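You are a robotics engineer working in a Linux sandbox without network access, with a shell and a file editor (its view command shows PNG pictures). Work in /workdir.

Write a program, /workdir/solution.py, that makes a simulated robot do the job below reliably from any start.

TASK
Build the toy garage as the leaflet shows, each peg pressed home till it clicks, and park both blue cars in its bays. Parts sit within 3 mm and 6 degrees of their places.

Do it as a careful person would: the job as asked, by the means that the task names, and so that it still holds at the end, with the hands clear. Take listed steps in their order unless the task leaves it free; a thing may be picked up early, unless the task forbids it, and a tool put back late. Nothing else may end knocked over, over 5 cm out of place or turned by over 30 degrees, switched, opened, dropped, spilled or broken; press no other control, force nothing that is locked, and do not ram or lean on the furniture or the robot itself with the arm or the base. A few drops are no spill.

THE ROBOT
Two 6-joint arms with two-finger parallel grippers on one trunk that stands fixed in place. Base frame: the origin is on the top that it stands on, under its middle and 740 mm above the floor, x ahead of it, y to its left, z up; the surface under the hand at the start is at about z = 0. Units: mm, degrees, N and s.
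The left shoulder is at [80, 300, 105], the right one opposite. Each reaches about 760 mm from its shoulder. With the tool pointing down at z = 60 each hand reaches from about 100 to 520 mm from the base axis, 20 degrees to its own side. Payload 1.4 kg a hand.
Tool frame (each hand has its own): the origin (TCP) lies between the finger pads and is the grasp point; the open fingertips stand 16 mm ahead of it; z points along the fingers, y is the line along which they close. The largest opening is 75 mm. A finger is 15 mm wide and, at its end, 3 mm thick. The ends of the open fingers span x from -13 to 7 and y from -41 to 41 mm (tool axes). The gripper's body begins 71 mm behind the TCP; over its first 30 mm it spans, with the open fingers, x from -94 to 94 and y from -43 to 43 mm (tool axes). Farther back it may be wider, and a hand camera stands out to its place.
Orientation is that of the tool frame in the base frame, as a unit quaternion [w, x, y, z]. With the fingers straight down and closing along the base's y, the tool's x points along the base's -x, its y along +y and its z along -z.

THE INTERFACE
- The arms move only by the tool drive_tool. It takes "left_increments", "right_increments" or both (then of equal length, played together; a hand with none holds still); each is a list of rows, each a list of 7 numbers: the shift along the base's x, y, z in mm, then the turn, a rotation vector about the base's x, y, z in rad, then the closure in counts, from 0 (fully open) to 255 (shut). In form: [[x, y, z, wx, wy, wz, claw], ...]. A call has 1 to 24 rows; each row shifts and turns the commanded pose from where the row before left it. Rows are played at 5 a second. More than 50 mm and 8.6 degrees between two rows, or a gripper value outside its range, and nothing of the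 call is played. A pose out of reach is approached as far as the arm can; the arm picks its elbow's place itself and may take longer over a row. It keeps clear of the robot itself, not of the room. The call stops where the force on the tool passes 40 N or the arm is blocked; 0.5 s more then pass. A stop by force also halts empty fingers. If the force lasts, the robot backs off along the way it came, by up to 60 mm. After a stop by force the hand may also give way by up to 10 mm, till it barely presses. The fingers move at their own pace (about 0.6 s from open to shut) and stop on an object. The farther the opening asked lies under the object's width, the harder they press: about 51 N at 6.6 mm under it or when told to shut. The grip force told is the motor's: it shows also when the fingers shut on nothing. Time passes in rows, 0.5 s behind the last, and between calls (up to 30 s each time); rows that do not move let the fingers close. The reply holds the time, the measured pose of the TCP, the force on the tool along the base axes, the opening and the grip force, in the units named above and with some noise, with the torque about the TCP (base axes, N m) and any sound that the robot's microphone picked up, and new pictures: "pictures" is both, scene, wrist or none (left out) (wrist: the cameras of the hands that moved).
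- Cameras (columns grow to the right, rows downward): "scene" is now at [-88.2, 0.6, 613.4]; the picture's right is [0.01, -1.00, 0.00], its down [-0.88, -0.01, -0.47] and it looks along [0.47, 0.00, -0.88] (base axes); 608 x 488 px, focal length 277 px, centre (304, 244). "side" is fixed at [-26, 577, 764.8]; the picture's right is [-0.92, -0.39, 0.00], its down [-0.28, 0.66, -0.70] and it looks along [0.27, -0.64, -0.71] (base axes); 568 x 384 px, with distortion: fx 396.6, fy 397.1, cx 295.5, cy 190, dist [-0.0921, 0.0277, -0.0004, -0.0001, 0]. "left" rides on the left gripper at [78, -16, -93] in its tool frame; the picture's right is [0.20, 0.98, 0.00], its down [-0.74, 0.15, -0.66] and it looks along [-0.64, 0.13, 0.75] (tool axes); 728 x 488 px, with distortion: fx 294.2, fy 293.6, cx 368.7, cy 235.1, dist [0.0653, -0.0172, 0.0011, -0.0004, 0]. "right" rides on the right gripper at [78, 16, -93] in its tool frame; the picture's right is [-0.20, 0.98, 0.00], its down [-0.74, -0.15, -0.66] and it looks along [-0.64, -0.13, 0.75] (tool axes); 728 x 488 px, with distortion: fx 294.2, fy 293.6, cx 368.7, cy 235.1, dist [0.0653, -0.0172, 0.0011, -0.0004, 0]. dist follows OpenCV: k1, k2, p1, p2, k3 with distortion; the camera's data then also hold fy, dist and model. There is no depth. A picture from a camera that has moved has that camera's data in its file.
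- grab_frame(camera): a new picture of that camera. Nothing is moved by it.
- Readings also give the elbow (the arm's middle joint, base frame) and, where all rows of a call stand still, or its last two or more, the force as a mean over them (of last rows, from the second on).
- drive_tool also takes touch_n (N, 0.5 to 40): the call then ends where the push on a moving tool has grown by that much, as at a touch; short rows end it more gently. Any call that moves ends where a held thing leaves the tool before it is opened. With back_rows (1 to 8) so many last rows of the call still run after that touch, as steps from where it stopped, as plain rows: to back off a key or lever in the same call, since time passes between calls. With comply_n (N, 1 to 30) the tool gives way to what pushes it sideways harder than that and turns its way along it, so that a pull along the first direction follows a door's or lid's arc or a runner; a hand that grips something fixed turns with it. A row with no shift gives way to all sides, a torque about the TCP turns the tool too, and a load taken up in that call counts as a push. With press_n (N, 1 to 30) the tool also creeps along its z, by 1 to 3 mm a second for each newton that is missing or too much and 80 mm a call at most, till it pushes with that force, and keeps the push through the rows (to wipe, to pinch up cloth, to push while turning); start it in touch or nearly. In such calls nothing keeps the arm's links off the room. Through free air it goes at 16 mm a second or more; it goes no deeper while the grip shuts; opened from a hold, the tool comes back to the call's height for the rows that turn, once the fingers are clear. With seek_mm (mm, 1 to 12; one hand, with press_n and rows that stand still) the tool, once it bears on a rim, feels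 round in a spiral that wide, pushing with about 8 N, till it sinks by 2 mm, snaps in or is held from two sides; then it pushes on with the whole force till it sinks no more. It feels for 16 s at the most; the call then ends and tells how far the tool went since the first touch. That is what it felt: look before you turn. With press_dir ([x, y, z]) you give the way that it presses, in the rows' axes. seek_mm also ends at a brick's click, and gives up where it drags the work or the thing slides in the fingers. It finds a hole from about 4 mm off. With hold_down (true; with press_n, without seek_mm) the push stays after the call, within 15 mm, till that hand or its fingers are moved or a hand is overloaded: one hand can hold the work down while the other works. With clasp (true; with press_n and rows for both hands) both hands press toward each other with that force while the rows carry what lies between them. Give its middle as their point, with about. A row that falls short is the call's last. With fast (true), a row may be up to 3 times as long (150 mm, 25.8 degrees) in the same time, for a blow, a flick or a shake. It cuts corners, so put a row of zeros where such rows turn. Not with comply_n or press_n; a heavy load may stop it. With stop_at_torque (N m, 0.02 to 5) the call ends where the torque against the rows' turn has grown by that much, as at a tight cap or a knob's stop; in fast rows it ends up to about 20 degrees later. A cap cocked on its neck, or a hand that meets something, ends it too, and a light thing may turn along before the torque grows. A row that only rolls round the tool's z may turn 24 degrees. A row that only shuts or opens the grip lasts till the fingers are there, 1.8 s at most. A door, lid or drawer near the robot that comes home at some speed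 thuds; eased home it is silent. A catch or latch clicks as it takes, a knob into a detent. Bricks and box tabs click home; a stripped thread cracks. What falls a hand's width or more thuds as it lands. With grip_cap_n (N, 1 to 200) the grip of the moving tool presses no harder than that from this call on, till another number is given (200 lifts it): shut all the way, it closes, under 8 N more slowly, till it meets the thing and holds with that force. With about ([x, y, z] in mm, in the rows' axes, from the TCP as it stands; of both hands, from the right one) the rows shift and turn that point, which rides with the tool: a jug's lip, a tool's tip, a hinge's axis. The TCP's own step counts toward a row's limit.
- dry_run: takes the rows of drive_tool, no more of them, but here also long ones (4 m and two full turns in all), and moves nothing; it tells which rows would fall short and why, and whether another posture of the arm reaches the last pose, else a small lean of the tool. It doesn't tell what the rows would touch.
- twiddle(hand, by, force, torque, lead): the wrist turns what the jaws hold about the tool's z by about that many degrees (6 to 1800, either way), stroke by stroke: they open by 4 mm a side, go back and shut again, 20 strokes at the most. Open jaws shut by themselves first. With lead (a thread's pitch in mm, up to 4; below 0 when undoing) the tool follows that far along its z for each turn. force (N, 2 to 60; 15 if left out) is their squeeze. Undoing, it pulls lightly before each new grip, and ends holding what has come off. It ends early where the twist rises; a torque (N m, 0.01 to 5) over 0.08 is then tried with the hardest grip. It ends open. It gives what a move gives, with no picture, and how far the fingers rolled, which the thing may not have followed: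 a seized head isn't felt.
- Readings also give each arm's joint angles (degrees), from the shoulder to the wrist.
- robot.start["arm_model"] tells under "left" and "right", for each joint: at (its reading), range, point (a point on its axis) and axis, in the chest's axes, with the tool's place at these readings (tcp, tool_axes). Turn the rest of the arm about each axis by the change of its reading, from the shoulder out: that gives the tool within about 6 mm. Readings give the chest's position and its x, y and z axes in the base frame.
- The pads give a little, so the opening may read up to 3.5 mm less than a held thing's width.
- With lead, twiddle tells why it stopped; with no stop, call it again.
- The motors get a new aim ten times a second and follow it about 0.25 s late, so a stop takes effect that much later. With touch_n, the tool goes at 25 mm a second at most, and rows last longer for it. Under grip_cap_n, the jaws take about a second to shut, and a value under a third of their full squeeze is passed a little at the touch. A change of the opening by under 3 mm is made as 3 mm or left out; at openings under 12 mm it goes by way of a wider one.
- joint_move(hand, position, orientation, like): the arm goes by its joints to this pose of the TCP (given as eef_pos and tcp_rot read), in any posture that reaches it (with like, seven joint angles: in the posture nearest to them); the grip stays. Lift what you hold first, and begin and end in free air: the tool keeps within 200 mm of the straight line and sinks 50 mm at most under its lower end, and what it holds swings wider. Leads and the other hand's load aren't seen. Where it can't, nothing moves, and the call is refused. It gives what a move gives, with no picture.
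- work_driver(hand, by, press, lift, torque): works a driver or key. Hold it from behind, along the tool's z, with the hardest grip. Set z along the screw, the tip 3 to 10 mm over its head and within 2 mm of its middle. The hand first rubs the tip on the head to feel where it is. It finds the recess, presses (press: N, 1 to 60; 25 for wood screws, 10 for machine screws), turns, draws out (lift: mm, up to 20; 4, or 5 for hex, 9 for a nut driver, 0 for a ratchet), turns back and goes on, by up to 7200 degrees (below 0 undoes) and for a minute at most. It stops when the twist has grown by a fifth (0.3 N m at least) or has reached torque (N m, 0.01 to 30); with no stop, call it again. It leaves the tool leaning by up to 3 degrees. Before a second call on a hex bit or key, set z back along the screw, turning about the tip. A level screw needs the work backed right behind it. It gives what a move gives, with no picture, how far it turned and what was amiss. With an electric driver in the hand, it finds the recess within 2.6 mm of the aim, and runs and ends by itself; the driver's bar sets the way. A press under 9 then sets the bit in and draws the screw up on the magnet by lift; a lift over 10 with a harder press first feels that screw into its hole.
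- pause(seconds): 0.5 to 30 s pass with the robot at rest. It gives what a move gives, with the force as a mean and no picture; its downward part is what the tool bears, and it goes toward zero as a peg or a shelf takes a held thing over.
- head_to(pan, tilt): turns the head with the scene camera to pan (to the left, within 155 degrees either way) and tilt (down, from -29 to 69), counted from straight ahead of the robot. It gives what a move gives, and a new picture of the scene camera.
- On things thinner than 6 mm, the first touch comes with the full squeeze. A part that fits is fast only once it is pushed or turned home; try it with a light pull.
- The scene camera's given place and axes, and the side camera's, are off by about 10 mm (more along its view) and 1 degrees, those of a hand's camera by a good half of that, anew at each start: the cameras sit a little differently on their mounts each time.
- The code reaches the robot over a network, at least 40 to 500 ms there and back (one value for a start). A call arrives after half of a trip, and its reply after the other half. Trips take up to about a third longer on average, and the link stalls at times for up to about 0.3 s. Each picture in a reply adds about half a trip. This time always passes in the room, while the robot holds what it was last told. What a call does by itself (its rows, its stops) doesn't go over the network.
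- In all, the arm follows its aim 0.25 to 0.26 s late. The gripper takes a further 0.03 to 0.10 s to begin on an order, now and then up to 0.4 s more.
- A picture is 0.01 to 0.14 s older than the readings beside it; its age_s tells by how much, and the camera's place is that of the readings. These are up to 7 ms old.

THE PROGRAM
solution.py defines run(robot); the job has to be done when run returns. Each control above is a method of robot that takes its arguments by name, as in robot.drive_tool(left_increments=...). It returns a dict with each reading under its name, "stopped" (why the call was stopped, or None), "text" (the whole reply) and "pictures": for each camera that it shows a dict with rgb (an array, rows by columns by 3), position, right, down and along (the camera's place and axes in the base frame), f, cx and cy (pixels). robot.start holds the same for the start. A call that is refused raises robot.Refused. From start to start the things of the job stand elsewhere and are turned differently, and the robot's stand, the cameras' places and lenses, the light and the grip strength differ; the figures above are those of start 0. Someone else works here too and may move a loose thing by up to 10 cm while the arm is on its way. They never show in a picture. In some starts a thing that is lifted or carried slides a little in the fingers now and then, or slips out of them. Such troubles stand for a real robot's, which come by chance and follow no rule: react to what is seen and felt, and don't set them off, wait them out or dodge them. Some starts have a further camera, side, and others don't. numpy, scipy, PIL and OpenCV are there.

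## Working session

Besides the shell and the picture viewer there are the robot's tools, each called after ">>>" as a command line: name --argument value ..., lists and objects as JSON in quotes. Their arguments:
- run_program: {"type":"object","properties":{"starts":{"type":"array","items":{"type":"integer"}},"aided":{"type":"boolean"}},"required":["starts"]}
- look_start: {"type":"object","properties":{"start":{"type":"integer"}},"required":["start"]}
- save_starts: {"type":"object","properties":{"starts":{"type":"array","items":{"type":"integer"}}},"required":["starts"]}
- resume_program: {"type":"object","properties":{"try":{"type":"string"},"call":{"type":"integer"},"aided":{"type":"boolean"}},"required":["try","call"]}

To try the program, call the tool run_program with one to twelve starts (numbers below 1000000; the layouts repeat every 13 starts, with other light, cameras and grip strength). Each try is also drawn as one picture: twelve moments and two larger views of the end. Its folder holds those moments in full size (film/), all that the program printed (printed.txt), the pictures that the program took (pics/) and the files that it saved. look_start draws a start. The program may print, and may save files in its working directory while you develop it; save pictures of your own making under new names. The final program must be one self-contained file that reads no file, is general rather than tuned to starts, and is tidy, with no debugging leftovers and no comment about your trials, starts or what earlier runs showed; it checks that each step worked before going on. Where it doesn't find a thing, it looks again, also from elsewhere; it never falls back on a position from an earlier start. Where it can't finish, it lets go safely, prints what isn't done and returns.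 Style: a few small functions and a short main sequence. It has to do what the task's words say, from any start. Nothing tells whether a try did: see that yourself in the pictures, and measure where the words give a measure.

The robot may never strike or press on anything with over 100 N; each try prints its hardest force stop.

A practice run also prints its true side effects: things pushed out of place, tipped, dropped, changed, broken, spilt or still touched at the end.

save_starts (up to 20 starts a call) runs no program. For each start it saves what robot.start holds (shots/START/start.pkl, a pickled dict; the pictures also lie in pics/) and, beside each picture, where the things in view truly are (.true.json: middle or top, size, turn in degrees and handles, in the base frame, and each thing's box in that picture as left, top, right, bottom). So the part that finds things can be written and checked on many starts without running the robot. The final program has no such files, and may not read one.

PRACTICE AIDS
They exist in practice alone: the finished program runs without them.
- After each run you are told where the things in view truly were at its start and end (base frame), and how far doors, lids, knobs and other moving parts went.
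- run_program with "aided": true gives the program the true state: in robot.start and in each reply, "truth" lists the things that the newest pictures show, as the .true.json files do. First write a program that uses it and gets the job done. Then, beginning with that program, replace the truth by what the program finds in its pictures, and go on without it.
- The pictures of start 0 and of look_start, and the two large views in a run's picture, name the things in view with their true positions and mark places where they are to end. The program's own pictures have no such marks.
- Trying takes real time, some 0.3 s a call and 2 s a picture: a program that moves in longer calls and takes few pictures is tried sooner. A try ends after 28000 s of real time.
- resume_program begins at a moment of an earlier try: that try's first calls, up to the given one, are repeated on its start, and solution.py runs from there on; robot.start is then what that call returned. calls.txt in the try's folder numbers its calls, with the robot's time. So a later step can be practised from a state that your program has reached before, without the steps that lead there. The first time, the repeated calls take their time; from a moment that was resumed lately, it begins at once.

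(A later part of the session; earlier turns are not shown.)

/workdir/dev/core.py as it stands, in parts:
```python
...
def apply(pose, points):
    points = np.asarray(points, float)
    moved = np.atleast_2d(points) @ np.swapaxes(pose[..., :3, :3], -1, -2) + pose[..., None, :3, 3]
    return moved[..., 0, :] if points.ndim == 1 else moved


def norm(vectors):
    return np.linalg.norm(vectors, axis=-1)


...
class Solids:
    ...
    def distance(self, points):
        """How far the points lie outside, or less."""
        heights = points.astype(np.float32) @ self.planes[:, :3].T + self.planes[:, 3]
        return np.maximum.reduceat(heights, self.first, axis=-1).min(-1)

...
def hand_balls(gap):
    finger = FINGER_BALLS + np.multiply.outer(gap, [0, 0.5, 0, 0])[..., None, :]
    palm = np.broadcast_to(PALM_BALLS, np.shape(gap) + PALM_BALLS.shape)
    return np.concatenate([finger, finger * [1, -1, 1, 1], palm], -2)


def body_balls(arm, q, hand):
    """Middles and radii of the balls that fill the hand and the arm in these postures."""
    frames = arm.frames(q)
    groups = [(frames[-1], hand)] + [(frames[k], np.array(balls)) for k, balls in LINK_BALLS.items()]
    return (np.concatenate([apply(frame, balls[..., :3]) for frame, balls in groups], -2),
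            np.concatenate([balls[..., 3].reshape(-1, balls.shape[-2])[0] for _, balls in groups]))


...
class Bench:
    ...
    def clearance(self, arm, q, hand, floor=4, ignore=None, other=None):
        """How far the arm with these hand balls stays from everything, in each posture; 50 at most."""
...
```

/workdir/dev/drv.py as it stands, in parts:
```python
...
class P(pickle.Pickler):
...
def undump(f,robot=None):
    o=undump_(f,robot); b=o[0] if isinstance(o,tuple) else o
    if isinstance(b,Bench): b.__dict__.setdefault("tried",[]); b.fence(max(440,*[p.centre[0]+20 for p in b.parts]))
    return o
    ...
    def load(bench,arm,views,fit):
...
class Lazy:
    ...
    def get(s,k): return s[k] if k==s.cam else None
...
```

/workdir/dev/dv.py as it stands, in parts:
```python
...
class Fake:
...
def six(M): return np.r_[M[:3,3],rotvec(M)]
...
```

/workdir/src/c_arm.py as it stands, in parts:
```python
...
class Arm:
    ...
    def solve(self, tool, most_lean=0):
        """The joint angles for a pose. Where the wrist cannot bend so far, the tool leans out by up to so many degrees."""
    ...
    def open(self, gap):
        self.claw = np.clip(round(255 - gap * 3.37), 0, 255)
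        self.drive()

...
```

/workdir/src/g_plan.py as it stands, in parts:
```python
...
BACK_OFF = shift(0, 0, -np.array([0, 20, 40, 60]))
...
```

View /workdir/tmp/m.png

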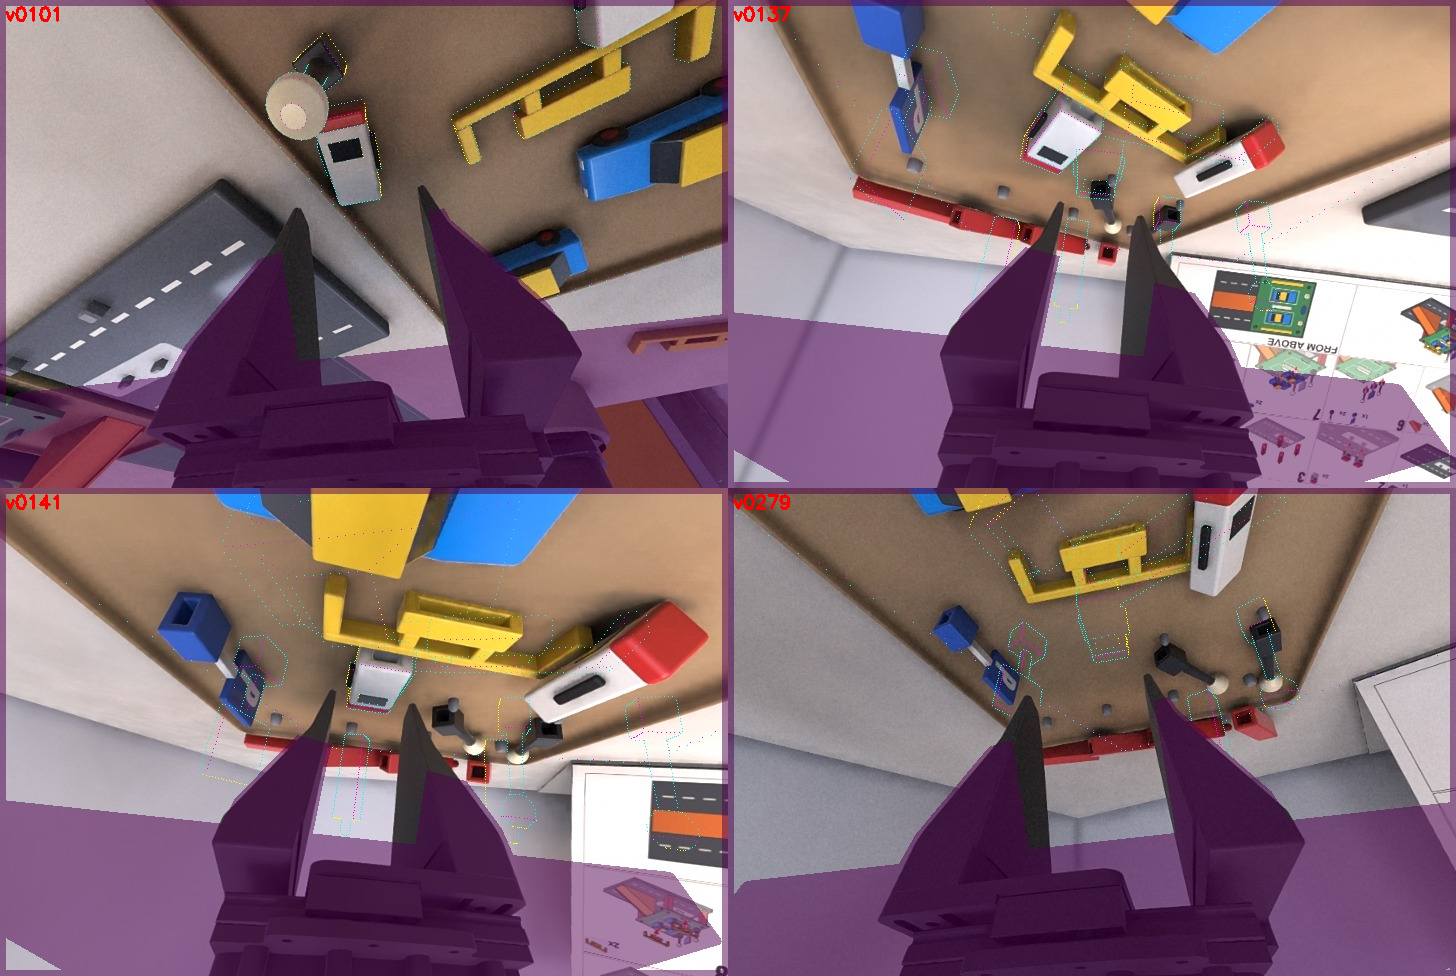

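```bash
cd /workdir/dev && cat > /tmp/h.py <<'E'
import sys; sys.path.insert(0,'/workdir/dev')
from drv import *
d='/workdir/runs/033_start82'
log=pickle.load(open(d+'/log.pkl','rb'))
for n in range(96,138):
    name,k,r=log[n]
    if name=='dry_run': continue
    a=[s for s in('left','right') if s+'_increments' in k]
    a=a[0] if a else 'right'
    print(n,name,a,len(k.get(a+'_increments',[])),r.get('clock'),r.get(a+'_eef_pos'),r.get(a+'_ft_force'),r.get(a+'_gripper_width'),r.get('heard'),r.get('stopped'))
    if r.get('pictures'):
        print('     ',[(t['name'][:7],[round(c) for c in t.get('centre',t.get('top'))],t.get('tilt')) for t in r['truth'] if 'centre' in t and t['centre'][1]<80])
E
python /tmp/h.py | cut -c1-900
```

```text
97 drive_tool right 1 158.9 [351.1, -9.1, 88.1] [-1.1, -0.4, -1.4] 53.1 None None
      [('mini co', [240, -50, 17], 0), ('mini co', [287, -126, 17], 0), ('fuel pu', [363, -5, 12], 89), ('fuel pu', [369, -116, 12], 89), ('pillar', [465, -18, 45], 0), ('pillar', [465, -76, 45], 0), ('pillar', [465, -134, 45], 0), ('pillar', [465, -192, 45], 0), ('lamp po', [400, -18, 38], 0), ('lamp po', [400, -76, 38], 0), ('parking', [330, -192, 36], 0), ('railing', [335, -96, 9], 90), ('railing', [66, -144, 5], 90)]
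99 drive_tool right 11 162.7 [351.3, -11.1, 48.7] [0.2, 0.1, 2.2] 53.1 None None
101 drive_tool right 1 163.5 [351.3, -11.0, 48.6] [0.0, -0.4, 0.3] 53.1 None None
      [('mini co', [240, -50, 17], 0), ('mini co', [287, -126, 17], 0), ('fuel pu', [363, -5, 12], 89), ('fuel pu', [369, -116, 12], 89), ('pillar', [465, -18, 45], 0), ('pillar', [465, -76, 45], 0), ('pillar', [465, -134, 45], 0), ('pillar', [465, -192, 45], 0), ('lamp po', [400, -18, 38], 0), ('lamp po', [400, -76, 38], 0), ('parking', [330, -192, 36], 0), ('railing', [335, -96, 9], 90), ('railing', [66, -144, 5], 90)]
103 drive_tool right 6 166.1 [350.4, -10.0, 48.2] [-0.9, -1.0, -0.1] 53.1 None None
105 drive_tool right 8 168.3 [351.4, -9.1, 29.5] [0.6, -1.5, 1.1] 53.1 None None
107 drive_tool right 6 170.2 [350.8, -9.2, 26.3] [-0.6, -1.0, -0.2] 53.1 None None
109 drive_tool right 2 171.2 [351.4, -9.5, 26.6] [0.3, -0.1, -0.5] 53.1 None None
111 drive_tool right 1 172.4 [349.4, -4.3, 26.5] [-0.8, 1.0, -0.7] 2.6 None None
113 drive_tool right 1 173.2 [349.4, -4.3, 26.5] [-0.6, 0.7, 0.2] 2.6 None None
115 drive_tool right 1 174.3 [349.6, -4.4, 26.5] [-0.4, 0.8, -0.3] 34.5 None None
117 drive_tool right 18 178.5 [349.8, -5.6, 84.7] [-0.5, -0.3, -1.3] 34.5 None None
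119 drive_tool right 9 181.1 [330.6, -21.3, 146.4] [0.9, 0.3, 0.5] 34.5 None None
121 drive_tool right 1 181.9 [330.6, -21.3, 146.4] [1.4, 0.9, 0.7] 34.5 None None
      [('mini co', [246, -28, 17], 0), ('mini co', [261, -114, 17], 0), ('fuel pu', [340, -60, 17], 89), ('fuel pu', [347, -142, 12], 89), ('pillar', [533, -89, 16], 102), ('pillar', [503, -141, 16], 99), ('pillar', [481, -196, 17], 101), ('pillar', [471, -264, 9], 90), ('lamp po', [450, -62, 11], 89), ('lamp po', [427, -105, 11], 89), ('parking', [320, -202, 17], 83), ('railing', [322, -108, 9], 90), ('railing', [66, -144, 5], 90)]
123 drive_tool right 24 191.9 [296.6, -148.8, 143.0] [2.0, 1.7, 1.4] 34.5 None None
125 drive_tool right 17 195.9 [342.5, -175.8, 145.6] [-0.2, 0.3, -0.1] 34.5 None None
127 drive_tool right 1 196.9 [342.5, -175.8, 145.6] [-0.1, -0.2, -0.1] 34.5 None None
      [('mini co', [246, -28, 17], 0), ('mini co', [261, -114, 17], 0), ('fuel pu', [340, -60, 17], 89), ('fuel pu', [347, -142, 12], 89), ('pillar', [533, -89, 16], 102), ('pillar', [503, -141, 16], 99), ('pillar', [481, -196, 17], 101), ('pillar', [471, -264, 9], 90), ('lamp po', [450, -62, 11], 89), ('lamp po', [427, -105, 11], 89), ('parking', [320, -202, 17], 83), ('railing', [322, -108, 9], 90), ('railing', [66, -144, 5], 90)]
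129 drive_tool right 22 207.7 [311.2, -297.2, 316.1] [0.0, 1.4, -0.3] 34.5 None None
131 drive_tool left 1 208.9 [220.4, 490.4, 319.3] [1.0, -1.3, -0.6] 36.0 None None
133 drive_tool left 24 214.4 [429.9, 19.3, 222.6] [-1.7, 1.3, -2.2] 36.0 None None
135 drive_tool left 10 217.1 [344.1, -124.1, 69.3] [-1.2, 2.7, -1.1] 36.0 None None
137 drive_tool left 1 217.9 [344.1, -124.1, 69.3] [-1.9, 3.2, -1.3] 36.0 None None
      [('mini co', [246, -28, 17], 0), ('mini co', [261, -114, 17], 0), ('fuel pu', [340, -60, 17], 89), ('fuel pu', [347, -142, 12], 89), ('pillar', [533, -89, 16], 102), ('pillar', [503, -141, 16], 99), ('pillar', [481, -196, 17], 101), ('pillar', [471, -264, 9], 90), ('lamp po', [450, -62, 11], 89), ('lamp po', [427, -105, 11], 89), ('parking', [320, -202, 17], 83), ('railing', [322, -108, 9], 90), ('railing', [66, -144, 5], 90)]
```

```bash
cd /workdir && grep -n "TRAYS\|def tray" -A6 src/b_parts.py | head -50; cat src/f_room.py; sed -n '/^def stop_costs/,/^def seat_costs/p' src/g_plan.py
```

```text
174:def tray(length, width):
175-    return Shape('tray', [(block(length - 6, width - 6, 0, 1), BROWN, 0),
176-                          *[(block(3, width - 6, 0, 10.5, s * (length - 3) / 2), BROWN, 1) for s in BOTH],
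177-                          *[(block(length - 6, 3, 0, 10.5, 0, s * (width - 3) / 2), BROWN, 1) for s in BOTH]],
178-                 key=(0, 0, 0.5), step=10)
179-
180-
181:TRAYS = [tray(312, 254), tray(312, 220)]
182-
183-
184-class Part:
185-    """A thing whose place is given in the frame of its carrier: the table (None), an arm's tool or the base."""
186-
187-    def __init__(self, shape, place):
# ---------------------------------------------------------------- room to move

def finger_balls():
    """Balls (x, y, z, radius) that fill one finger of the shut hand."""
    balls = []
    for z, back, thickness, count in ((14, -4.5, 2.6, 3), (9, -9.5, 3.7, 4), (3, -15, 4.9, 5), (-4, -21, 6.2, 5),
                                      (-12, -29, 7.7, 5), (-22, -38, 11, 5), (-34, -48, 15, 4), (-48, -58, 21, 4)):
        for share in np.linspace(0, 1, count):
            r = thickness / 2 * (1 - 0.4 * share)
            balls.append((6.6 - r + share * (back + 2 * r - 6.6), r + max(0, -0.06 * z), z, r))
    return np.array(balls)


FINGER_BALLS = finger_balls()
PALM_BALLS = np.array([*[(x, y, -76, 17) for x in (-80, -55, -30, -7) for y in (-36, -12, 12, 36)],
                       *[(-44, 0, z, 32) for z in range(-205, -100, 25)], (-80, 0, -105, 24),
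                       *[(x, y, -64, 11) for x in (-84, -62) for y in (-44, 44)], (-84, -18, -64, 11), (-84, 18, -64, 11),
                       (89, 17, -107, 21), (89, -17, -107, 21), (5, 0, -120, 14), (32, 0, -118, 16), (60, 0, -115, 20)])
LINK_BALLS = {3: [(66, 0, 62, 44), (74, 0, 0, 36), (0, 0, 0, 42)],
              2: [(0, 0, 0, 55), *[(x, 0, 60, 38) for x in (50, 100, 150, 200)]],
              1: [(0, 0, z, 42) for z in (70, 120, 170, 220)]}
FOOT_BALLS = np.array([*[(0, y, 38, 47) for y in (-70, -25, 25, 70)], (4, 0, 97, 66), (0, 0, 140, 45)])
PARKED = np.array([0, -35, 100, 55, 0, 0])


def hand_balls(gap):
    finger = FINGER_BALLS + np.multiply.outer(gap, [0, 0.5, 0, 0])[..., None, :]
    palm = np.broadcast_to(PALM_BALLS, np.shape(gap) + PALM_BALLS.shape)
    return np.concatenate([finger, finger * [1, -1, 1, 1], palm], -2)


def body_balls(arm, q, hand):
    """Middles and radii of the balls that fill the hand and the arm in these postures."""
    frames = arm.frames(q)
    groups = [(frames[-1], hand)] + [(frames[k], np.array(balls)) for k, balls in LINK_BALLS.items()]
    return (np.concatenate([apply(frame, balls[..., :3]) for frame, balls in groups], -2),
            np.concatenate([balls[..., 3].reshape(-1, balls.shape[-2])[0] for _, balls in groups]))


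def apart(middles, radii, other_middles, other_radii):
    """How far each ball is from the nearest of the others."""
    a, b = middles.astype(np.float32), other_middles.astype(np.float32)
    squares = (a * a).sum(-1)[..., None] - 2 * a @ b.T + (b * b).sum(-1)
    return (np.sqrt(np.maximum(squares, 0)) - other_radii.astype(np.float32)).min(-1) - radii


def off_column(arm, middles, radii):
    """How far the balls beyond the upper arm are from that arm's foot."""
    return apart(middles, radii, apply(arm.foot, FOOT_BALLS[:, :3]), FOOT_BALLS[:, 3])[..., :-4]


class Bench:
    """The two arms, the parts and what stands around them."""

    def __init__(self, robot):
        self.robot, self.parts, self.base, self.rng = robot, [], None, np.random.default_rng(0)
        self.mishaps, self.patience, self.tried = 0, 40, []
        self.arms = [Arm(robot, 'left', 1), Arm(robot, 'right', -1)]

    def other(self, arm):
        return self.arms[arm is self.arms[0]]

    def fence(self, back):
        """Keeps the arms off the head's stand, the leaflet behind the kit, the walls and the things beside the trays."""
        self.room = Solids([lathe([(55, -50), (55, 70)]), lathe([(45, 70)]) + lathe([(50, 520)], -155), block(200, 170, 500, 750, -110),
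                            prism([(back, 0), (back + 165, 255), (900, 255), (900, -50), (back, -50)], 520, self.middle),
                            block(200, 3000, -50, 900, back + 340), block(3000, 200, -50, 900, 0, self.middle - 770),
                            block(900, 1000, -50, 85, 630, self.middle + 935)])
        for arm in self.arms:
            choices = PARKED + np.outer([50, 35, 20, 0], [arm.side, 0, 0, 0, 0, 0])
            middles, radii = body_balls(arm, choices, hand_balls(75))
            arm.parked = choices[np.minimum((self.room.distance(middles) - radii).min(1), 50).argmax()]

    def clearance(self, arm, q, hand, floor=4, ignore=None, other=None):
        """How far the arm with these hand balls stays from everything, in each posture; 50 at most."""
        middles, radii = body_balls(arm, q, hand)
        rim = np.full(len(radii), 10.0)
        rim[:70] = np.tile(np.interp(FINGER_BALLS[:, Z], [-34, -4, 9], [10, 0, -3]), 2)
        rim[len(hand_balls(0)):hand.shape[-2]], rim[-4:] = 0, -60
        room = np.minimum(middles[..., Z] - radii - rim - np.asarray(floor)[..., None], 50)
        room = np.minimum(room, self.room.distance(middles) - radii)
        mate = self.other(arm)
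        room[..., :-4] = np.minimum.reduce([room[..., :-4], off_column(arm, middles, radii), off_column(mate, middles, radii)])
        beside, sizes = body_balls(mate, mate.parked if other is None else other, hand_balls(mate.gap))
        near = np.minimum.reduce([norm(middles - beside[k]) for k in (0, 86, -8, -3)]) < radii + 190
        room[near] = np.minimum(room[near], apart(middles[near], 0, beside, sizes) - np.broadcast_to(radii, near.shape)[near])
        for part in self.parts:
            if part is not ignore and part.carrier is not arm:
                near = ((middles - part.centre) ** 2).sum(-1) < (part.shape.radius + radii + 35) ** 2
                distance = part.shape.solids.distance(apply(inv(part.pose), middles[near]))
                room[near] = np.minimum(room[near], distance - np.broadcast_to(radii, near.shape)[near])
        return np.minimum(room.min(-1), outreach(q) - 40)

    def laden(self, arm):
        """The hand's balls as it is now, with what it holds."""
        points = apply(arm.load.place, np.r_[arm.load.shape.points[:70], arm.load.shape.box]) if arm.load else np.zeros((0, 3))
        return np.r_[hand_balls(arm.gap), np.c_[points, np.ones(len(points))]]

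    def route(self, arm, goal, floor=4):
        """Two postures by way of which the arm gets to the goal with room to spare."""
        rng, hand, ends = self.rng, self.laden(arm), np.array([arm.lagging, goal])
        other = self.other(arm).lagging
        first, last = self.clearance(arm, ends, hand, floor, other=other)
        shares = np.r_[np.arange(0, 1, 1 / 7), np.arange(1, 2, 1 / 20), np.linspace(2, 3, 8)]
        blend = np.maximum(1 - abs(shares[:, None] - np.arange(4)), 0)
        drawn = arm.solve(arm.frames(ends)[-1] @ shift(0, 0, -50), LEAN)
        lifts = np.mgrid[0:37:12, 0:37:12].reshape(2, -1).T[..., None] * SHOULDER
        vias = np.r_[ends - lifts, np.where(slack_of(drawn)[:, None] > 0, drawn, ends) - lifts[[0, 1, 4, 5, 8, 9]]]
        for spread in (1, 1, 0.7, 0.7, 0.5, 0.5, 0.3, 0.3, 0):
            vias = np.clip(vias, np.minimum(JOINT_LOW, ends), np.maximum(JOINT_HIGH, ends))
            ways = blend @ np.insert(vias, [0, 2], ends, axis=1)
            gone = np.cumsum(norm(np.diff(arm.frames(ways)[-1][..., :3, 3], axis=1, prepend=np.tile(
                arm.pose[:3, 3], (len(ways), 1, 1)))), axis=1)
            left = gone[:, -1:] - gone
            height = np.maximum(floor, np.minimum(75, 0.4 * np.minimum(gone, left) - 15))
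            wanted = np.minimum(30, np.minimum(first + 0.25 * gone, last + 0.25 * left)) - 3
            lack = np.maximum(wanted - self.clearance(arm, ways, hand, height, other=other), 0)
            best = (gone[:, -1] + abs(np.diff(ways, axis=1)).sum((1, 2)) + 40 * lack.max(1) + 5 * lack.sum(1)).argmin()
            if lack[best].max() < 3 or not spread:
                break
            vias = vias[best] + np.r_[np.zeros((1, 2, 6)), rng.normal(size=(24, 2, 6)) * spread * [12, 12, 15, 20, 20, 30]
                                      * (rng.random((24, 2, 6)) < 0.5)]
        if self.clearance(arm, ways[best], hand, floor, other=other).min() < min(first, last, 12) - 3:
            raise Trouble(f'no free way for the {arm.name} arm')
        return vias[best]

    def travel(self, arm, goal, floor=4):
        if abs(goal - arm.lagging).max() > 2.5:
            arm.forget()
            arm.follow([*self.route(arm, goal, floor), goal], 36)

    def park(self, arm):
        self.travel(arm, arm.parked)

    def view(self, arm, picture):
        balls = [np.column_stack(body_balls(a, a.lagging, hand_balls(a.gap)))[-7 if a is arm else 0:] for a in self.arms]
        columns = [(60, 300 * side, z, 45) for side in BOTH for z in (20, 70, 120)] + [(0, 0, 20, 58), (-10, 0, 90, 40)]
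        return View(picture, arm, np.concatenate([*balls, columns]))

    def look(self, arm):
        arm.drive(pictures='wrist')
        dbg_state(self, arm)  #dbg
        return self.view(arm, arm.picture)

    def outlooks(self, arm, target, floor, other=None):
        """Postures from which the hand's camera sees the target, with a cost for each.

        Beside the other arm in a given posture there is less choice, so that slanting views count too.
        """
        most_slant, askance, count, room = (48, 0, 1500, 35) if other is None else (72, 1, 20000, 32)
        azimuth, slant, roll, distance, pan, tilt = self.rng.uniform(
            [0, 0, 0, 190, -30, -10], [360, most_slant, 360, 360 + 40 * askance, 30, 26], (count, 6)).T
        cameras = shift(*target) @ turn(Z, azimuth) @ turn(Y, 180 + slant) @ turn(Z, roll) @ shift(0, 0, -distance)
        q = arm.solve(cameras @ turn(Y, askance * pan) @ turn(X, askance * tilt - 20) @ inv(arm.camera))
        k = np.flatnonzero(slack_of(q) > 6)
        k = k[self.clearance(arm, q[k], self.laden(arm), floor, other=other) > room] if len(k) else k
        return q[k], (distance[k] / 220) ** 2 + (slant[k] / most_slant) ** 2

    def unhidden(self, holder, points, eye):
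        """Which of the points neither an arm, nor what it holds, nor the garage hides from the eye."""
        middles, radii = body_balls(holder, holder.lagging, hand_balls(holder.gap))
        along = (middles - eye) @ unit(points - eye).T
        aside = norm(middles - eye)[:, None] ** 2 - along ** 2
        hidden = ((aside < (radii[:, None] + 2.5) ** 2) & (along < norm(points - eye))).any(0)
        for part in self.parts:
            if part.carrier:
                hidden |= part.shape.solids.hides(*(apply(inv(part.pose), p) for p in (points, eye)))
        return ~hidden


def stop_costs(bench, arm, part, tools, gaps, floor):
    """The cost of coming to each of the tool poses with open fingers, of shutting them and of lifting from there."""
    strict = arm.solve(np.stack([tools, raised(tools, 13)], 1))
    costs = cramped(strict) + (1 + tools[:, Z, Z]) * 2
    k = np.flatnonzero(np.isfinite(costs))
    if len(k):
        q = arm.solve(np.concatenate([tools[k, None] @ BACK_OFF, raised(tools[k], 35)[:, None]], 1), LEAN)
        room = np.minimum(bench.clearance(arm, np.nan_to_num(q), hand_balls(gaps[k])[:, None], floor, part).min(1),
                          bench.clearance(arm, np.nan_to_num(q[:, 0]), hand_balls(gaps[k] - PLAY), floor, part))
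        costs[k] += squeeze(room, 8, 2.5) + unsteady(q[:, :4]) + np.where(slack_of(q).min(1) > -1.5, 0, np.inf)
    return costs, strict[:, 0]


def press_costs(arm, q, point):
    """The cost of pushing down on the point from each posture: the more the arm gives, the higher."""
    frames = arm.frames(q)
    pressing = q + strain(frames, point, -25 * UPRIGHT)
    give = norm(arm.frames(pressing)[-1][..., :3, 3] - frames[-1][..., :3, 3])
    room = off_column(arm, *body_balls(arm, pressing, hand_balls(20))).min(-1)
    costs = (give / 55) ** 2 + (np.maximum(give - 85, 0) / 10) ** 2 + (np.maximum(25 - room, 0) / 8) ** 2
    return cramped(pressing[:, None] * 0.95) + np.nan_to_num(costs)


def seat_costs(bench, arm, part, seat, grasps, gaps):
```

```bash
cd /workdir && sed -n '1,/^def seat_costs/p' src/g_plan.py; sed -n '/^def pick_costs/,$p' src/g_plan.py; cat > /tmp/h.py <<'E'
import sys; sys.path.insert(0,'/workdir/dev')
from drv import *
np.set_printoptions(precision=2,suppress=True,linewidth=200)
d='/workdir/runs/033_start82'
bench,name,_,_=undump(d+'/s0101.pkl',Fake(None)); arm=bench.arms[1]
part=min((p for p in bench.parts if p.shape is PUMP),key=lambda p:norm(p.centre-[365,-5,12]))
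tray=min((p for p in bench.parts if p.shape in TRAYS),key=lambda p:norm(p.centre-part.centre))
print(part.centre,six(part.pose),six(tray.pose),tray.shape.size)
tool=bench.tried[-1][1]
print(six(tool),tool)
q=arm.solve(tool@BACK_OFF,LEAN)
for g in range(22,70,3):
    m,r=body_balls(arm,q[0],hand_balls(g))
    dd=tray.shape.solids.distance(apply(inv(tray.pose),m))-r
    print(g,bench.clearance(arm,q,hand_balls(g),0,other=bench.arms[0].lagging).min(), bench.clearance(arm,q,hand_balls(g),0,part).min(),dd.min(),m[dd.argmin()])
E
python /tmp/h.py
```

```text
# ---------------------------------------------------------------- choosing grasps

PLAY = 13  # by how much the fingers are wider than the part on their way in and out
BACK_OFF = shift(0, 0, -np.array([0, 20, 40, 60]))
HAND_OVER_COST = 5
SLIPS = twist([(0, 0, 0.5, 0, 0, 0), (2.5, 0, 2, 0, 1.5, 0), (-2.5, 0, 1, 0, -1.5, 0)])  # how a grasp may differ from its plan


def swept_balls(gap):
    """The hand's balls with the fingers open, and those of the fingers' ends when they are shut on the part."""
    return np.concatenate([hand_balls(gap), hand_balls(gap - PLAY)[..., np.r_[:22, 35:57], :]], -2)


def pad_frame(point, closing):
    """A frame at a grip's point, its y along the line on which the fingers close."""
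    across, frame = unit(np.cross(closing, (0, 0, -1) if abs(closing[Z]) < 0.5 else (0, 1, 0))), shift(*point)
    frame[:3, :3] = np.c_[across, closing, np.cross(across, closing)]
    return frame


def usual_grips(shape):
    """Poses of the tool all round each of the part's grips, with their width and cost."""
    for point, closing, width, cost in shape.grips:
        around = (pad_frame(point, closing) @ turn(Y, np.arange(0, 360, 15))[:, None] @ turn(Z, [0, 180])).reshape(-1, 4, 4)
        for depth, extra in shape.depths:
            yield around @ shift(0, 0, -depth), width, cost + extra


def odd_grips(part, rng, count=4000):
    """The same from above, for a part in a tight spot: slid and tipped at random, so long as both pads bear on it."""
    shape = part.shape
    for point, closing, width, cost in shape.grips:
        x, z, depth = rng.uniform(-1, 1, (3, count)) * [[0.4 * shape.radius], [0.4 * shape.radius], [5]]
        poses = (pad_frame(point, closing) @ shift(x, 0, z) @ turn(Y, rng.uniform(0, 360, count))
                 @ turn(Z, rng.choice([0, 180], count)) @ shift(0, 0, -8 - depth))
        poses = poses[(part.pose @ poses)[:, Z, Z] < -0.3]
        pads = np.mgrid[-5:5:3, -1:2:2, 2:15:3].reshape(3, -1).T * [1, 0.3 * width, 1]
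        bearing = (shape.solids.distance(apply(poses, pads)) < 0).reshape(-1, 4, 2, 5).sum((1, 3)).min(1)
        yield poses[bearing >= 4], width, cost + 0.6 * shape.radius / bearing[bearing >= 4]


class Grasps:
    """Ways to hold one kind of part: the tool's pose in the part's frame, the width, the opening and a cost."""

    def __init__(self, shape, grips, play):
        found = []
        for poses, width, cost in grips:
            shut, wide = hand_balls(width + 1), hand_balls(min(width + play, 75))
            fits = (shape.solids.distance(apply(poses, shut[:, :3])) - shut[:, 3]).min(1) > -0.2
            room = (shape.solids.distance(apply(poses[:, None] @ BACK_OFF, wide[:, :3])) - wide[:, 3]).min((1, 2))
            sights = unit(apply(poses, (78, 0, -93)) - shape.centre)
            end_on = np.maximum(0.7 - norm(shape.size * np.sqrt(1 - sights ** 2)) / norm(shape.size), 0)
            costs = cost + np.maximum(4 - room, 0) / 3 + 12 * end_on
            found.append([values[fits & (room > 0.8)] for values in (poses, np.full(len(poses), width), costs)])
        self.poses, self.widths, self.costs = map(np.concatenate, zip(*found))
        self.gaps, self.known_pairs = np.minimum(self.widths + play, 75), None

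    def __getitem__(self, number):
        return self.poses[number], self.widths[number], self.gaps[number]

    def meeting(self, pose, gap, among=slice(None)):
        """The cost of a hand-over between a hand at that pose and one with each of the grasps."""
        own, others = swept_balls(gap), inv(pose) @ self.poses[among]
        k = np.flatnonzero(others[:, Z, Z] < 0.5)
        balls = swept_balls(self.gaps[among][k])
        room = np.zeros(len(others))
        room[k] = apart(apply(others[k], balls[..., :3]), balls[..., 3], own[:, :3], own[:, 3]).min(1, initial=50)
        return np.where(room > 2.5, HAND_OVER_COST + (np.maximum(10.5 - room, 0) / 2.7) ** 2, np.inf)

    def pairs(self):
        if self.known_pairs is None:
            self.known_pairs = np.full((len(self.poses),) * 2, np.inf)
            for k, (pose, gap) in enumerate(zip(self.poses, self.gaps)):
                self.known_pairs[k, k:] = self.known_pairs[k:, k] = self.meeting(pose, gap, slice(k, None))
        return self.known_pairs


def squeeze(room, ample, scant):
    """The cost of having so little room: none if ample, steep under scant, and no way at all well under that."""
    return np.where(room > scant - 2.5, (np.maximum(ample - room, 0) / (ample - scant) * 1.5) ** 2
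                    + 3 * np.maximum(scant - room, 0) ** 2, np.inf)


def cramped(q):
    """The cost of being near the joints' limits somewhere on each way."""
    return squeeze(slack_of(q).min(-1), 9, 0.5)


def unsteady(q):
    """The cost of a straight way on which the joints have far to turn or the arm is nearly stretched."""
    turned = abs(q[..., -1, :] - q[..., 0, :]).sum(-1)
    return np.nan_to_num((np.maximum(turned - 45, 0) / 20) ** 2 + (np.maximum(60 - q[..., 0, 2], 0) / 18) ** 2)


def stop_costs(bench, arm, part, tools, gaps, floor):
    """The cost of coming to each of the tool poses with open fingers, of shutting them and of lifting from there."""
    strict = arm.solve(np.stack([tools, raised(tools, 13)], 1))
    costs = cramped(strict) + (1 + tools[:, Z, Z]) * 2
    k = np.flatnonzero(np.isfinite(costs))
    if len(k):
        q = arm.solve(np.concatenate([tools[k, None] @ BACK_OFF, raised(tools[k], 35)[:, None]], 1), LEAN)
        room = np.minimum(bench.clearance(arm, np.nan_to_num(q), hand_balls(gaps[k])[:, None], floor, part).min(1),
                          bench.clearance(arm, np.nan_to_num(q[:, 0]), hand_balls(gaps[k] - PLAY), floor, part))
        costs[k] += squeeze(room, 8, 2.5) + unsteady(q[:, :4]) + np.where(slack_of(q).min(1) > -1.5, 0, np.inf)
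    return costs, strict[:, 0]


def press_costs(arm, q, point):
    """The cost of pushing down on the point from each posture: the more the arm gives, the higher."""
    frames = arm.frames(q)
    pressing = q + strain(frames, point, -25 * UPRIGHT)
    give = norm(arm.frames(pressing)[-1][..., :3, 3] - frames[-1][..., :3, 3])
    room = off_column(arm, *body_balls(arm, pressing, hand_balls(20))).min(-1)
    costs = (give / 55) ** 2 + (np.maximum(give - 85, 0) / 10) ** 2 + (np.maximum(25 - room, 0) / 8) ** 2
    return cramped(pressing[:, None] * 0.95) + np.nan_to_num(costs)


def seat_costs(bench, arm, part, seat, grasps, gaps):
def pick_costs(bench, arm, part, grasps):
    """The cost of taking the part up with each of the grasps; higher near those that have just failed."""
    tools = part.pose @ grasps.poses
    costs = stop_costs(bench, arm, part, tools, grasps.gaps, part.lowest)[0]
    for tool in [tool for tried, tool in bench.tried if tried is arm]:
        costs += 1 + 6 * np.exp(-(norm(apply(tools, (78, 0, -93)) - apply(tool, (78, 0, -93))) / 50) ** 2)
    return costs + bench.rng.random(len(costs)) * bench.mishaps / 2


def choose_pick(bench, parts, seat):
    """The best of the parts to take for the seat, the arm for it and the grasp."""
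    shape = parts[0].shape
    grasps = GRASPS[shape]
    picks = np.array([[pick_costs(bench, arm, part, grasps) for arm in bench.arms] for part in parts])
    costs = picks + costs_to_go(bench, parts[0], seat, 0)
    if costs.min() > HAND_OVER_COST + 2:
        costs = picks + costs_to_go(bench, parts[0], seat, 3)
    k, side, number = np.unravel_index(costs.argmin(), costs.shape)
    options = [(costs.min(), parts[k], bench.arms[side], grasps[number])]
    if picks[k, side, number] > 12 or np.isinf(costs.min()):
        for part in parts:
            odd = Grasps(shape, odd_grips(part, bench.rng), 0.6 * PLAY)
            for arm in bench.arms:
                costs = pick_costs(bench, arm, part, odd) + odd.costs + 4 * HAND_OVER_COST
                options += [(cost, part, arm, odd[number]) for number, cost in enumerate(costs)]
    cost, *pick = min(options, key=first)
    if np.isinf(cost):
        raise Gone(parts[0], 'cannot be taken as it is seen to lie')
    return pick


def choose_hand_over(bench, part, costs):
    """Of the other hand's grasps with these costs: the best that both arms can meet at, with the giver's posture."""
    giver, taker, grasps = part.carrier, bench.other(part.carrier), GRASPS[part.shape]
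    places = shift(*bench.rng.uniform([190, -130, 130], [400, 130, 290], (4000, 3)).T)
    places[:, :3, :3] = Rotation.random(len(places), bench.rng).as_matrix()
    places = places @ shift(*-part.shape.centre)
    giving = giver.solve((places @ inv(part.place))[:, None] @ BACK_OFF[[0, 3]])
    effort = cramped(giving) + unsteady(giving) + places[:, Z, 3] / 150
    effort += np.nan_to_num(abs(giving[:, 0] - giver.lagging).sum(1)) / 300
    places, giving, effort = (values[np.isfinite(effort)] for values in (places, giving, effort))
    best = (np.inf, None, None)
    for number in np.argsort(costs)[:12]:
        if costs[number] + effort.min(initial=np.inf) < best[0]:
            taking = taker.solve((places @ grasps.poses[number])[:, None] @ BACK_OFF[[0, 3]])
            total = costs[number] + effort + cramped(taking) + unsteady(taking)
            for k in np.argsort(total)[:15]:
                if total[k] < best[0] and all(
                        bench.clearance(arm, q[k], hand, 60, part).min() > 20 for arm, q, hand in
                        ((giver, giving, bench.laden(giver)), (taker, taking, hand_balls(grasps.gaps[number])))):
                    middles, radii = body_balls(giver, giving[k, 0], hand_balls(giver.gap))
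                    others, sizes = body_balls(taker, taking[k, 0], hand_balls(grasps.gaps[number]))
                    if min(apart(middles[-12:], radii[-12:], others, sizes).min(),
                           apart(others[-12:], sizes[-12:], middles, radii).min()) > 25:
                        best = (total[k], grasps[number], giving[k, 0])
    return best


GRASPS = {shape: Grasps(shape, usual_grips(shape), PLAY) for shape in (PUMP, PILLAR, DECK, RAMP, SIGN, LAMP, CAR, RAIL)}


[365.5   -5.48  12.69] [344.61   2.89  12.27 -56.38  84.27 -85.24] [ 352.56 -107.43    0.      0.01   -0.   -178.97] [312.  254.   10.5]
[349.81   0.61  27.95 176.22 -33.61   1.5 ] [[  0.93  -0.37   0.01 349.81]
 [ -0.37  -0.93  -0.01   0.61]
 [  0.02   0.01  -1.    27.95]
 [  0.     0.     0.     1.  ]]
22 -0.28056934356689456 3.0336138916015623 3.0336138916015623 [350.89  12.74  13.8 ]
25 1.2191912841796875 2.5094582748413083 2.5094582748413083 [351.44  14.14  13.79]
28 1.3813421249389648 2.3241767501831054 2.3241767501831054 [356.52  14.02  13.87]
31 1.6551753997802734 2.1293918609619142 2.1293918609619142 [361.12  14.09  13.93]
34 2.1187774658203127 2.1187774658203127 2.1187774658203127 [361.68  15.49  13.92]
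37 2.108163070678711 2.108163070678711 2.108163070678711 [362.23  16.88  13.91]
40 2.097547721862793 2.097547721862793 2.097547721862793 [362.78  18.28  13.9 ]
43 2.0869333267211916 2.0869333267211916 2.0869333267211916 [363.33  19.67  13.89]
46 2.07631893157959 2.07631893157959 2.07631893157959 [363.88  21.07  13.88]
49 2.0657045364379885 2.0657045364379885 2.0657045364379885 [364.44  22.46  13.87]
52 2.740771484375 2.740771484375 2.740771484375 [364.99  23.85  13.86]
55 4.125186157226563 4.125186157226563 4.125186157226563 [365.54  25.25  13.85]
58 5.509616088867188 5.509616088867188 5.509616088867188 [366.09  26.64  13.84]
61 6.894046020507813 6.894046020507813 6.894046020507813 [366.65  28.04  13.82]
64 8.278475952148437 8.278475952148437 8.278475952148437 [367.2   29.43  13.81]
67 9.662890625 9.662890625 9.662890625 [367.75  30.83  13.8 ]
```

```bash
cd /workdir; grep -l "without a click" runs/025_start*/out.txt; for f in $(grep -l "without a click" runs/025_start*/out.txt); do grep -n "without a click" -B28 $f | grep -E "press|down|pecked|aimed|jiggled|heard|click|off" | cut -c1-150; done; cat tmp/ed.py
```

```text
runs/025_start31/out.txt
403-  off [-0.83  1.88 14.82] [ 0.69 -0.18 -0.12]
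404-  aimed [ 0. -0.  0.] [ 0.89 -1.09 13.16] [ 0.49  0.65 -0.12]
405-  pecked [-1.73  0.92  3.95] [-1.6  0.8  1.6]
406-  down [ 0.64 -0.15  3.25] [ 1.3 -0.2  3.2]
407-  press 10 [0.49 0.14 1.56] [ 3.  -1.  10.4]
408-  press 17 [0.59 0.4  0.91] [ 4.1  0.  15.3]
409-  press 22 [0.39 0.6  0.46] [ 2.8  0.4 20.4]
410-  press 27 [-1.69  1.7  -2.16] [ 2.6  0.2 24.1]
411-  press 31 [-2.52  1.98 -3.28] [ 3.3 -1.2 25.8]
419-  off [ 0.46 -0.58 13.83] [-0.22  0.22  0.04]
420-  aimed [ 0.09 -0.06 -0.03] [ 1.08 -0.89 12.55] [-0.12  0.42  0.04]
421-  pecked [-1.19  0.53  4.01] [0.1 0.  0.8]
422-  down [0.62 0.33 2.29] [ 2.8 -0.6  2.3]
423-  press 10 [0.05 0.29 1.02] [ 1.8 -0.3  8.7]
424-  press 17 [-0.27  0.37 -0.34] [ 3.   1.6 15.3]
425-  press 22 [-0.37  0.42 -0.66] [ 3.5  0.2 19.9]
426-  press 27 [-2.38  1.39 -2.64] [ 2.5  0.2 22.8]
427-  press 31 [-3.19  1.76 -4.42] [ 3.7 -0.3 27.6]
428:a ramp goes down without a click
490-  off [ 2.06  2.93 10.64] [ 0.06 -0.11  0.39]
491-  aimed [ 0. -0. -0.] [ 1.3   1.14 11.44] [ 0.37 -0.55  0.15]
492-  pecked [-1.8   2.72  2.56] [-0.9  0.6 -0.5]
493-  down [0.25 0.06 0.13] [ 0.7 -0.7  1.1]
494-  press 10 [-2.44  2.25 -2.76] [ 0.4 -0.3  5.6]
495-  press 17 [-3.02  2.31 -3.26] [-0.3  0.5 12.6]
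496-  press 22 [-3.73  2.22 -3.85] [-0.3  0.  17.4]
497-  press 27 [-5.3   3.34 -5.74] [-0.2 -0.9 20.6]
498-  press 31 [-7.77  4.36 -7.72] [ 0.8 -1.2 23.3]
506-  off [-5.44  4.33 13.41] [0.19 0.5  0.09]
507-  aimed [ 0.01 -0.02 -0.04] [ 1.1  -0.88 11.74] [-0.66 -0.28  0.19]
508-  pecked [-1.63  1.06  3.36] [-1.1 -0.4  0.4]
509-  down [-0.5   0.41 -0.27] [1.5 0.1 0.5]
510-  press 10 [-3.83  1.93 -2.95] [-0.9 -0.8  6.7]
511-  press 17 [-4.53  2.02 -3.24] [ 0.3 -0.2 10.4]
512-  press 22 [-5.21  1.91 -3.54] [ 0.1 -0.6 16.9]
513-  press 27 [-7.03  3.18 -5.92] [ 0.1 -1.8 21.6]
514-  press 31 [-8.89  3.88 -7.51] [ 1.2 -0.7 23.9]
515:a ramp goes down without a click
def sub(f,a,b):
    f='/workdir/src/'+f; s=open(f).read(); assert s.count(a)==1,(f,a,s.count(a))
    open(f,'w').write(s.replace(a,b))
def cut(f,a,b,new):
    f='/workdir/src/'+f; s=open(f).read(); assert s.count(a)==1,(f,a,s.count(a)); i=s.index(a); j=s.index(b,i+1) if b else len(s)
    open(f,'w').write(s[:i]+new+s[j:])
```

```bash
cd /workdir && sed -n '1,112p' src/b_parts.py; sed -n '184,205p' src/b_parts.py; grep -n "solids" src/*.py | cut -c1-150
```

```text
# ---------------------------------------------------------------- the kit, as convex solids (origin: middle of the foot)

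RED, ORANGE, YELLOW, GREEN, BLUE, BROWN, LIGHT, SLATE, DARK, GREY = range(10)
SIGHTS = unit(np.array([(np.cos(2.4 * k), np.sin(2.4 * k), np.tan(np.arcsin(k / 80))) for k in range(-79, 80)]))


def block(length, width, low, high, x=0, y=0):
    return [(x + i * length / 2, y + j * width / 2, z) for i in (-1, 1) for j in (-1, 1) for z in (low, high)]


def lathe(profile, x=0, y=0):
    return [(x + r * np.cos(a), y + r * np.sin(a), z) for r, z in profile for a in np.arange(16) * np.pi / 8]


def prism(side, width, y=0):
    return [(x, y + j * width / 2, z) for x, z in side for j in (-1, 1)]


def peg(length, width, low, high, x, y):
    return block(length, width, low, high - 2, x, y) + block(length - 2.2, width - 2.2, low, high, x, y), GREY, 0


def paint(length, width, z, x, y, colour=LIGHT):
    return block(length, width, z, z + 0.1, x, y), colour, 0


class Solids:
    """A union of convex bodies."""

    def __init__(self, bodies):
        planes = [np.unique(ConvexHull(body).equations.round(5) + 0.0, axis=0) for body in bodies]
        self.first = np.cumsum([0] + [len(p) for p in planes[:-1]])
        self.planes = np.concatenate(planes).astype(np.float32)

    def distance(self, points):
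        """How far the points lie outside, or less."""
        heights = points.astype(np.float32) @ self.planes[:, :3].T + self.planes[:, 3]
        return np.maximum.reduceat(heights, self.first, axis=-1).min(-1)

    def hides(self, points, eye):
        rate = (points - eye) @ self.planes[:, :3].T
        share = -(self.planes[:, :3] @ eye + self.planes[:, 3] + 0.05) / np.where(abs(rate) < 1e-9, 1e-9, rate)
        enters = np.maximum.reduceat(np.where(rate < 0, share, -9), self.first, axis=1)
        leaves = np.minimum.reduceat(np.where(rate < 0, 9, share), self.first, axis=1)
        return ((enters < leaves) & (enters < 0.999) & (leaves > 0)).any(1)


def edge_samples(corners, step):
    """Points along the edges of a convex body: place, direction and the two faces' normals."""
    hull, samples, walked = ConvexHull(corners), [], step / 2
    for i, neighbours in enumerate(hull.neighbors):
        for j in neighbours[neighbours > i]:
            faces = hull.equations[[i, j], :3]
            if faces[0] @ faces[1] < 0.9999:
                a, b = hull.points[np.intersect1d(hull.simplices[i], hull.simplices[j])]
                length = norm(b - a)
                spots = [s for s in np.arange(walked % step, length, step) if length < 4 or 0.8 < s < length - 0.8]
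                for s in spots or [length / 2] * int(length > 3.2 and len(corners) <= 16):
                    samples.append([a + (b - a) * s / length, (b - a) / length, *faces])
                walked -= length
    return np.reshape(samples, (-1, 4, 3))


class Shape:
    """One kind of part.

    bodies: (corners, colour, radius of the edges); symmetry: turns about z that leave it as it is;
    rests: directions that can point down; key: a point within its first body;
    grips: (point, closing direction, width, cost); depths: (how far beyond the TCP that point may lie, cost);
    socket: where it takes its peg; step: spacing of the edge samples.
    """

    def __init__(self, name, bodies, key, grips=(), depths=((3, 0),), socket=(0, 0, 0), symmetry=1, rests=(), step=2.0):
        self.name, self.key, self.grips, self.depths, self.socket = name, np.array(key, float), grips, depths, socket
        self.turns = turn(Z, np.arange(symmetry) * 360 / symmetry)
        thick = [np.ptp(corners, axis=0).min() > 0.2 for corners, _, _ in bodies]
        solid = [body for body, is_thick in zip(bodies, thick) if is_thick]
        self.solids = Solids([corners for corners, _, _ in solid])
        self.corners = np.concatenate([corners for corners, _, _ in solid])
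        low, high = self.corners.min(0), self.corners.max(0)
        self.size, self.centre, self.tint = high - low, (low + high) / 2, bodies[0][1]
        self.tinted = [np.array(corners) for corners, colour, _ in solid if colour == self.tint]
        self.radius = norm(self.corners - self.centre).max()
        self.box = np.array(block(*self.size[:2], 0, high[Z]))
        self.rests = [self.resting(down) for down in [(0, 0, -1), *rests]]
        samples = [edge_samples(b[0], step if is_thick else 2.5 * step) for b, is_thick in zip(bodies, thick)]
        body = np.repeat(np.arange(len(bodies)), [len(s) for s in samples])
        samples = np.concatenate(samples)
        keep = np.random.default_rng(0).permutation(np.flatnonzero(self.solids.distance(samples[:, 0]) > -0.2))
        self.points, self.along, self.face1, self.face2 = samples[keep].transpose(1, 0, 2)
        self.colour, self.bevel = (np.array([b[k] for b in bodies])[body[keep]] for k in (1, 2))
        self.painted = ~np.array(thick)[body[keep]]
        self.outward = unit(self.face1 + self.face2)
        self.seam = np.zeros(len(keep), bool)
        for corners, colour, _ in solid:
            self.seam |= (self.colour == colour) & (Solids([corners]).distance(self.points + self.outward * 0.5) < 0.1)
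        self.depth = np.array([min(w for w in np.ptp(b[0], axis=0) if w > 0.2) / 2 for b in bodies])[body[keep]]
        self.middles, self.tints = np.array([np.mean(b[0], 0) for b in bodies]), np.array([b[1] for b in bodies])
        self.stakes = np.array([np.ptp(b[0], axis=0)[:2].min() for b in bodies[1:]] + [0])[np.arange(len(bodies)) - 1]
        self.outlines = np.array([self.outline(sight) for sight in SIGHTS])

    def outline(self, sight):
        """The samples at which a colour ends, seen from that direction."""
        k = np.flatnonzero((self.face1 @ sight * (self.face2 @ sight) < 0) & ~self.seam & (self.colour != GREY))[:240]
        return np.resize(k[~self.solids.hides(self.points[k], self.centre + 1000 * sight)], 160)

    def resting(self, down):
        """The pose in which it rests on z = 0 with that direction down, its key point over the origin."""
        down = unit(np.array(down, float))
        axis = unit(np.cross(down, [0, 0, -1])) if abs(down[Z]) < 1 - 1e-6 else np.array([1, 0, 0])
        pose = twist(np.r_[0, 0, 0, axis * np.degrees(np.arccos(-down[Z]))])
        key = apply(pose, self.key)
class Part:
    """A thing whose place is given in the frame of its carrier: the table (None), an arm's tool or the base."""

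    def __init__(self, shape, place):
        self.shape, self.place, self.carrier, self.source = shape, place, None, place

    def attach(self, carrier):
        self.place, self.carrier = inv(carrier.pose) @ self.pose if carrier else self.pose, carrier

    @property
    def pose(self):
        return self.carrier.pose @ self.place if self.carrier else self.place

    @property
    def centre(self):
        return apply(self.pose, self.shape.centre)

    @property
    def lowest(self):
        return apply(self.pose, self.shape.corners)[:, Z].min()


src/b_parts.py:1:# ---------------------------------------------------------------- the kit, as convex solids (origin: middle of the foot)
src/b_parts.py:78:        self.solids = Solids([corners for corners, _, _ in solid])
src/b_parts.py:89:        keep = np.random.default_rng(0).permutation(np.flatnonzero(self.solids.distance(samples[:, 0]) > -0.2))
src/b_parts.py:105:        return np.resize(k[~self.solids.hides(self.points[k], self.centre + 1000 * sight)], 160)
src/d_view.py:148:    k = k[~shape.solids.hides(shape.points[k], eye)]
src/d_view.py:154:            k = k[~other.shape.solids.hides(apply(local, points[k]), local[:3, 3])]
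src/e_find.py:141:            k = k[part.shape.solids.distance(apply(inv(part.pose), keys[k])) > 2]
src/f_room.py:90:                distance = part.shape.solids.distance(apply(inv(part.pose), middles[near]))
src/f_room.py:167:                hidden |= part.shape.solids.hides(*(apply(inv(part.pose), p) for p in (points, eye)))
src/g_plan.py:38:        bearing = (shape.solids.distance(apply(poses, pads)) < 0).reshape(-1, 4, 2, 5).sum((1, 3)).min(1)
src/g_plan.py:49:            fits = (shape.solids.distance(apply(poses, shut[:, :3])) - shut[:, 3]).min(1) > -0.2
src/g_plan.py:50:            room = (shape.solids.distance(apply(poses[:, None] @ BACK_OFF, wide[:, :3])) - wide[:, 3]).min((1, 2))
src/h_survey.py:58:    return (other.shape.solids.distance(apply(inv(other.pose) @ part.pose, inner)) < 0.5).mean() > 0.1
src/i_skills.py:186:            room = np.minimum(other.shape.solids.distance(apply(inv(other.pose) @ poses, part.shape.points[:90])).min(1),
src/i_skills.py:187:                              part.shape.solids.distance(apply(inv(poses) @ other.pose, other.shape.points[:40])).min(1))
```

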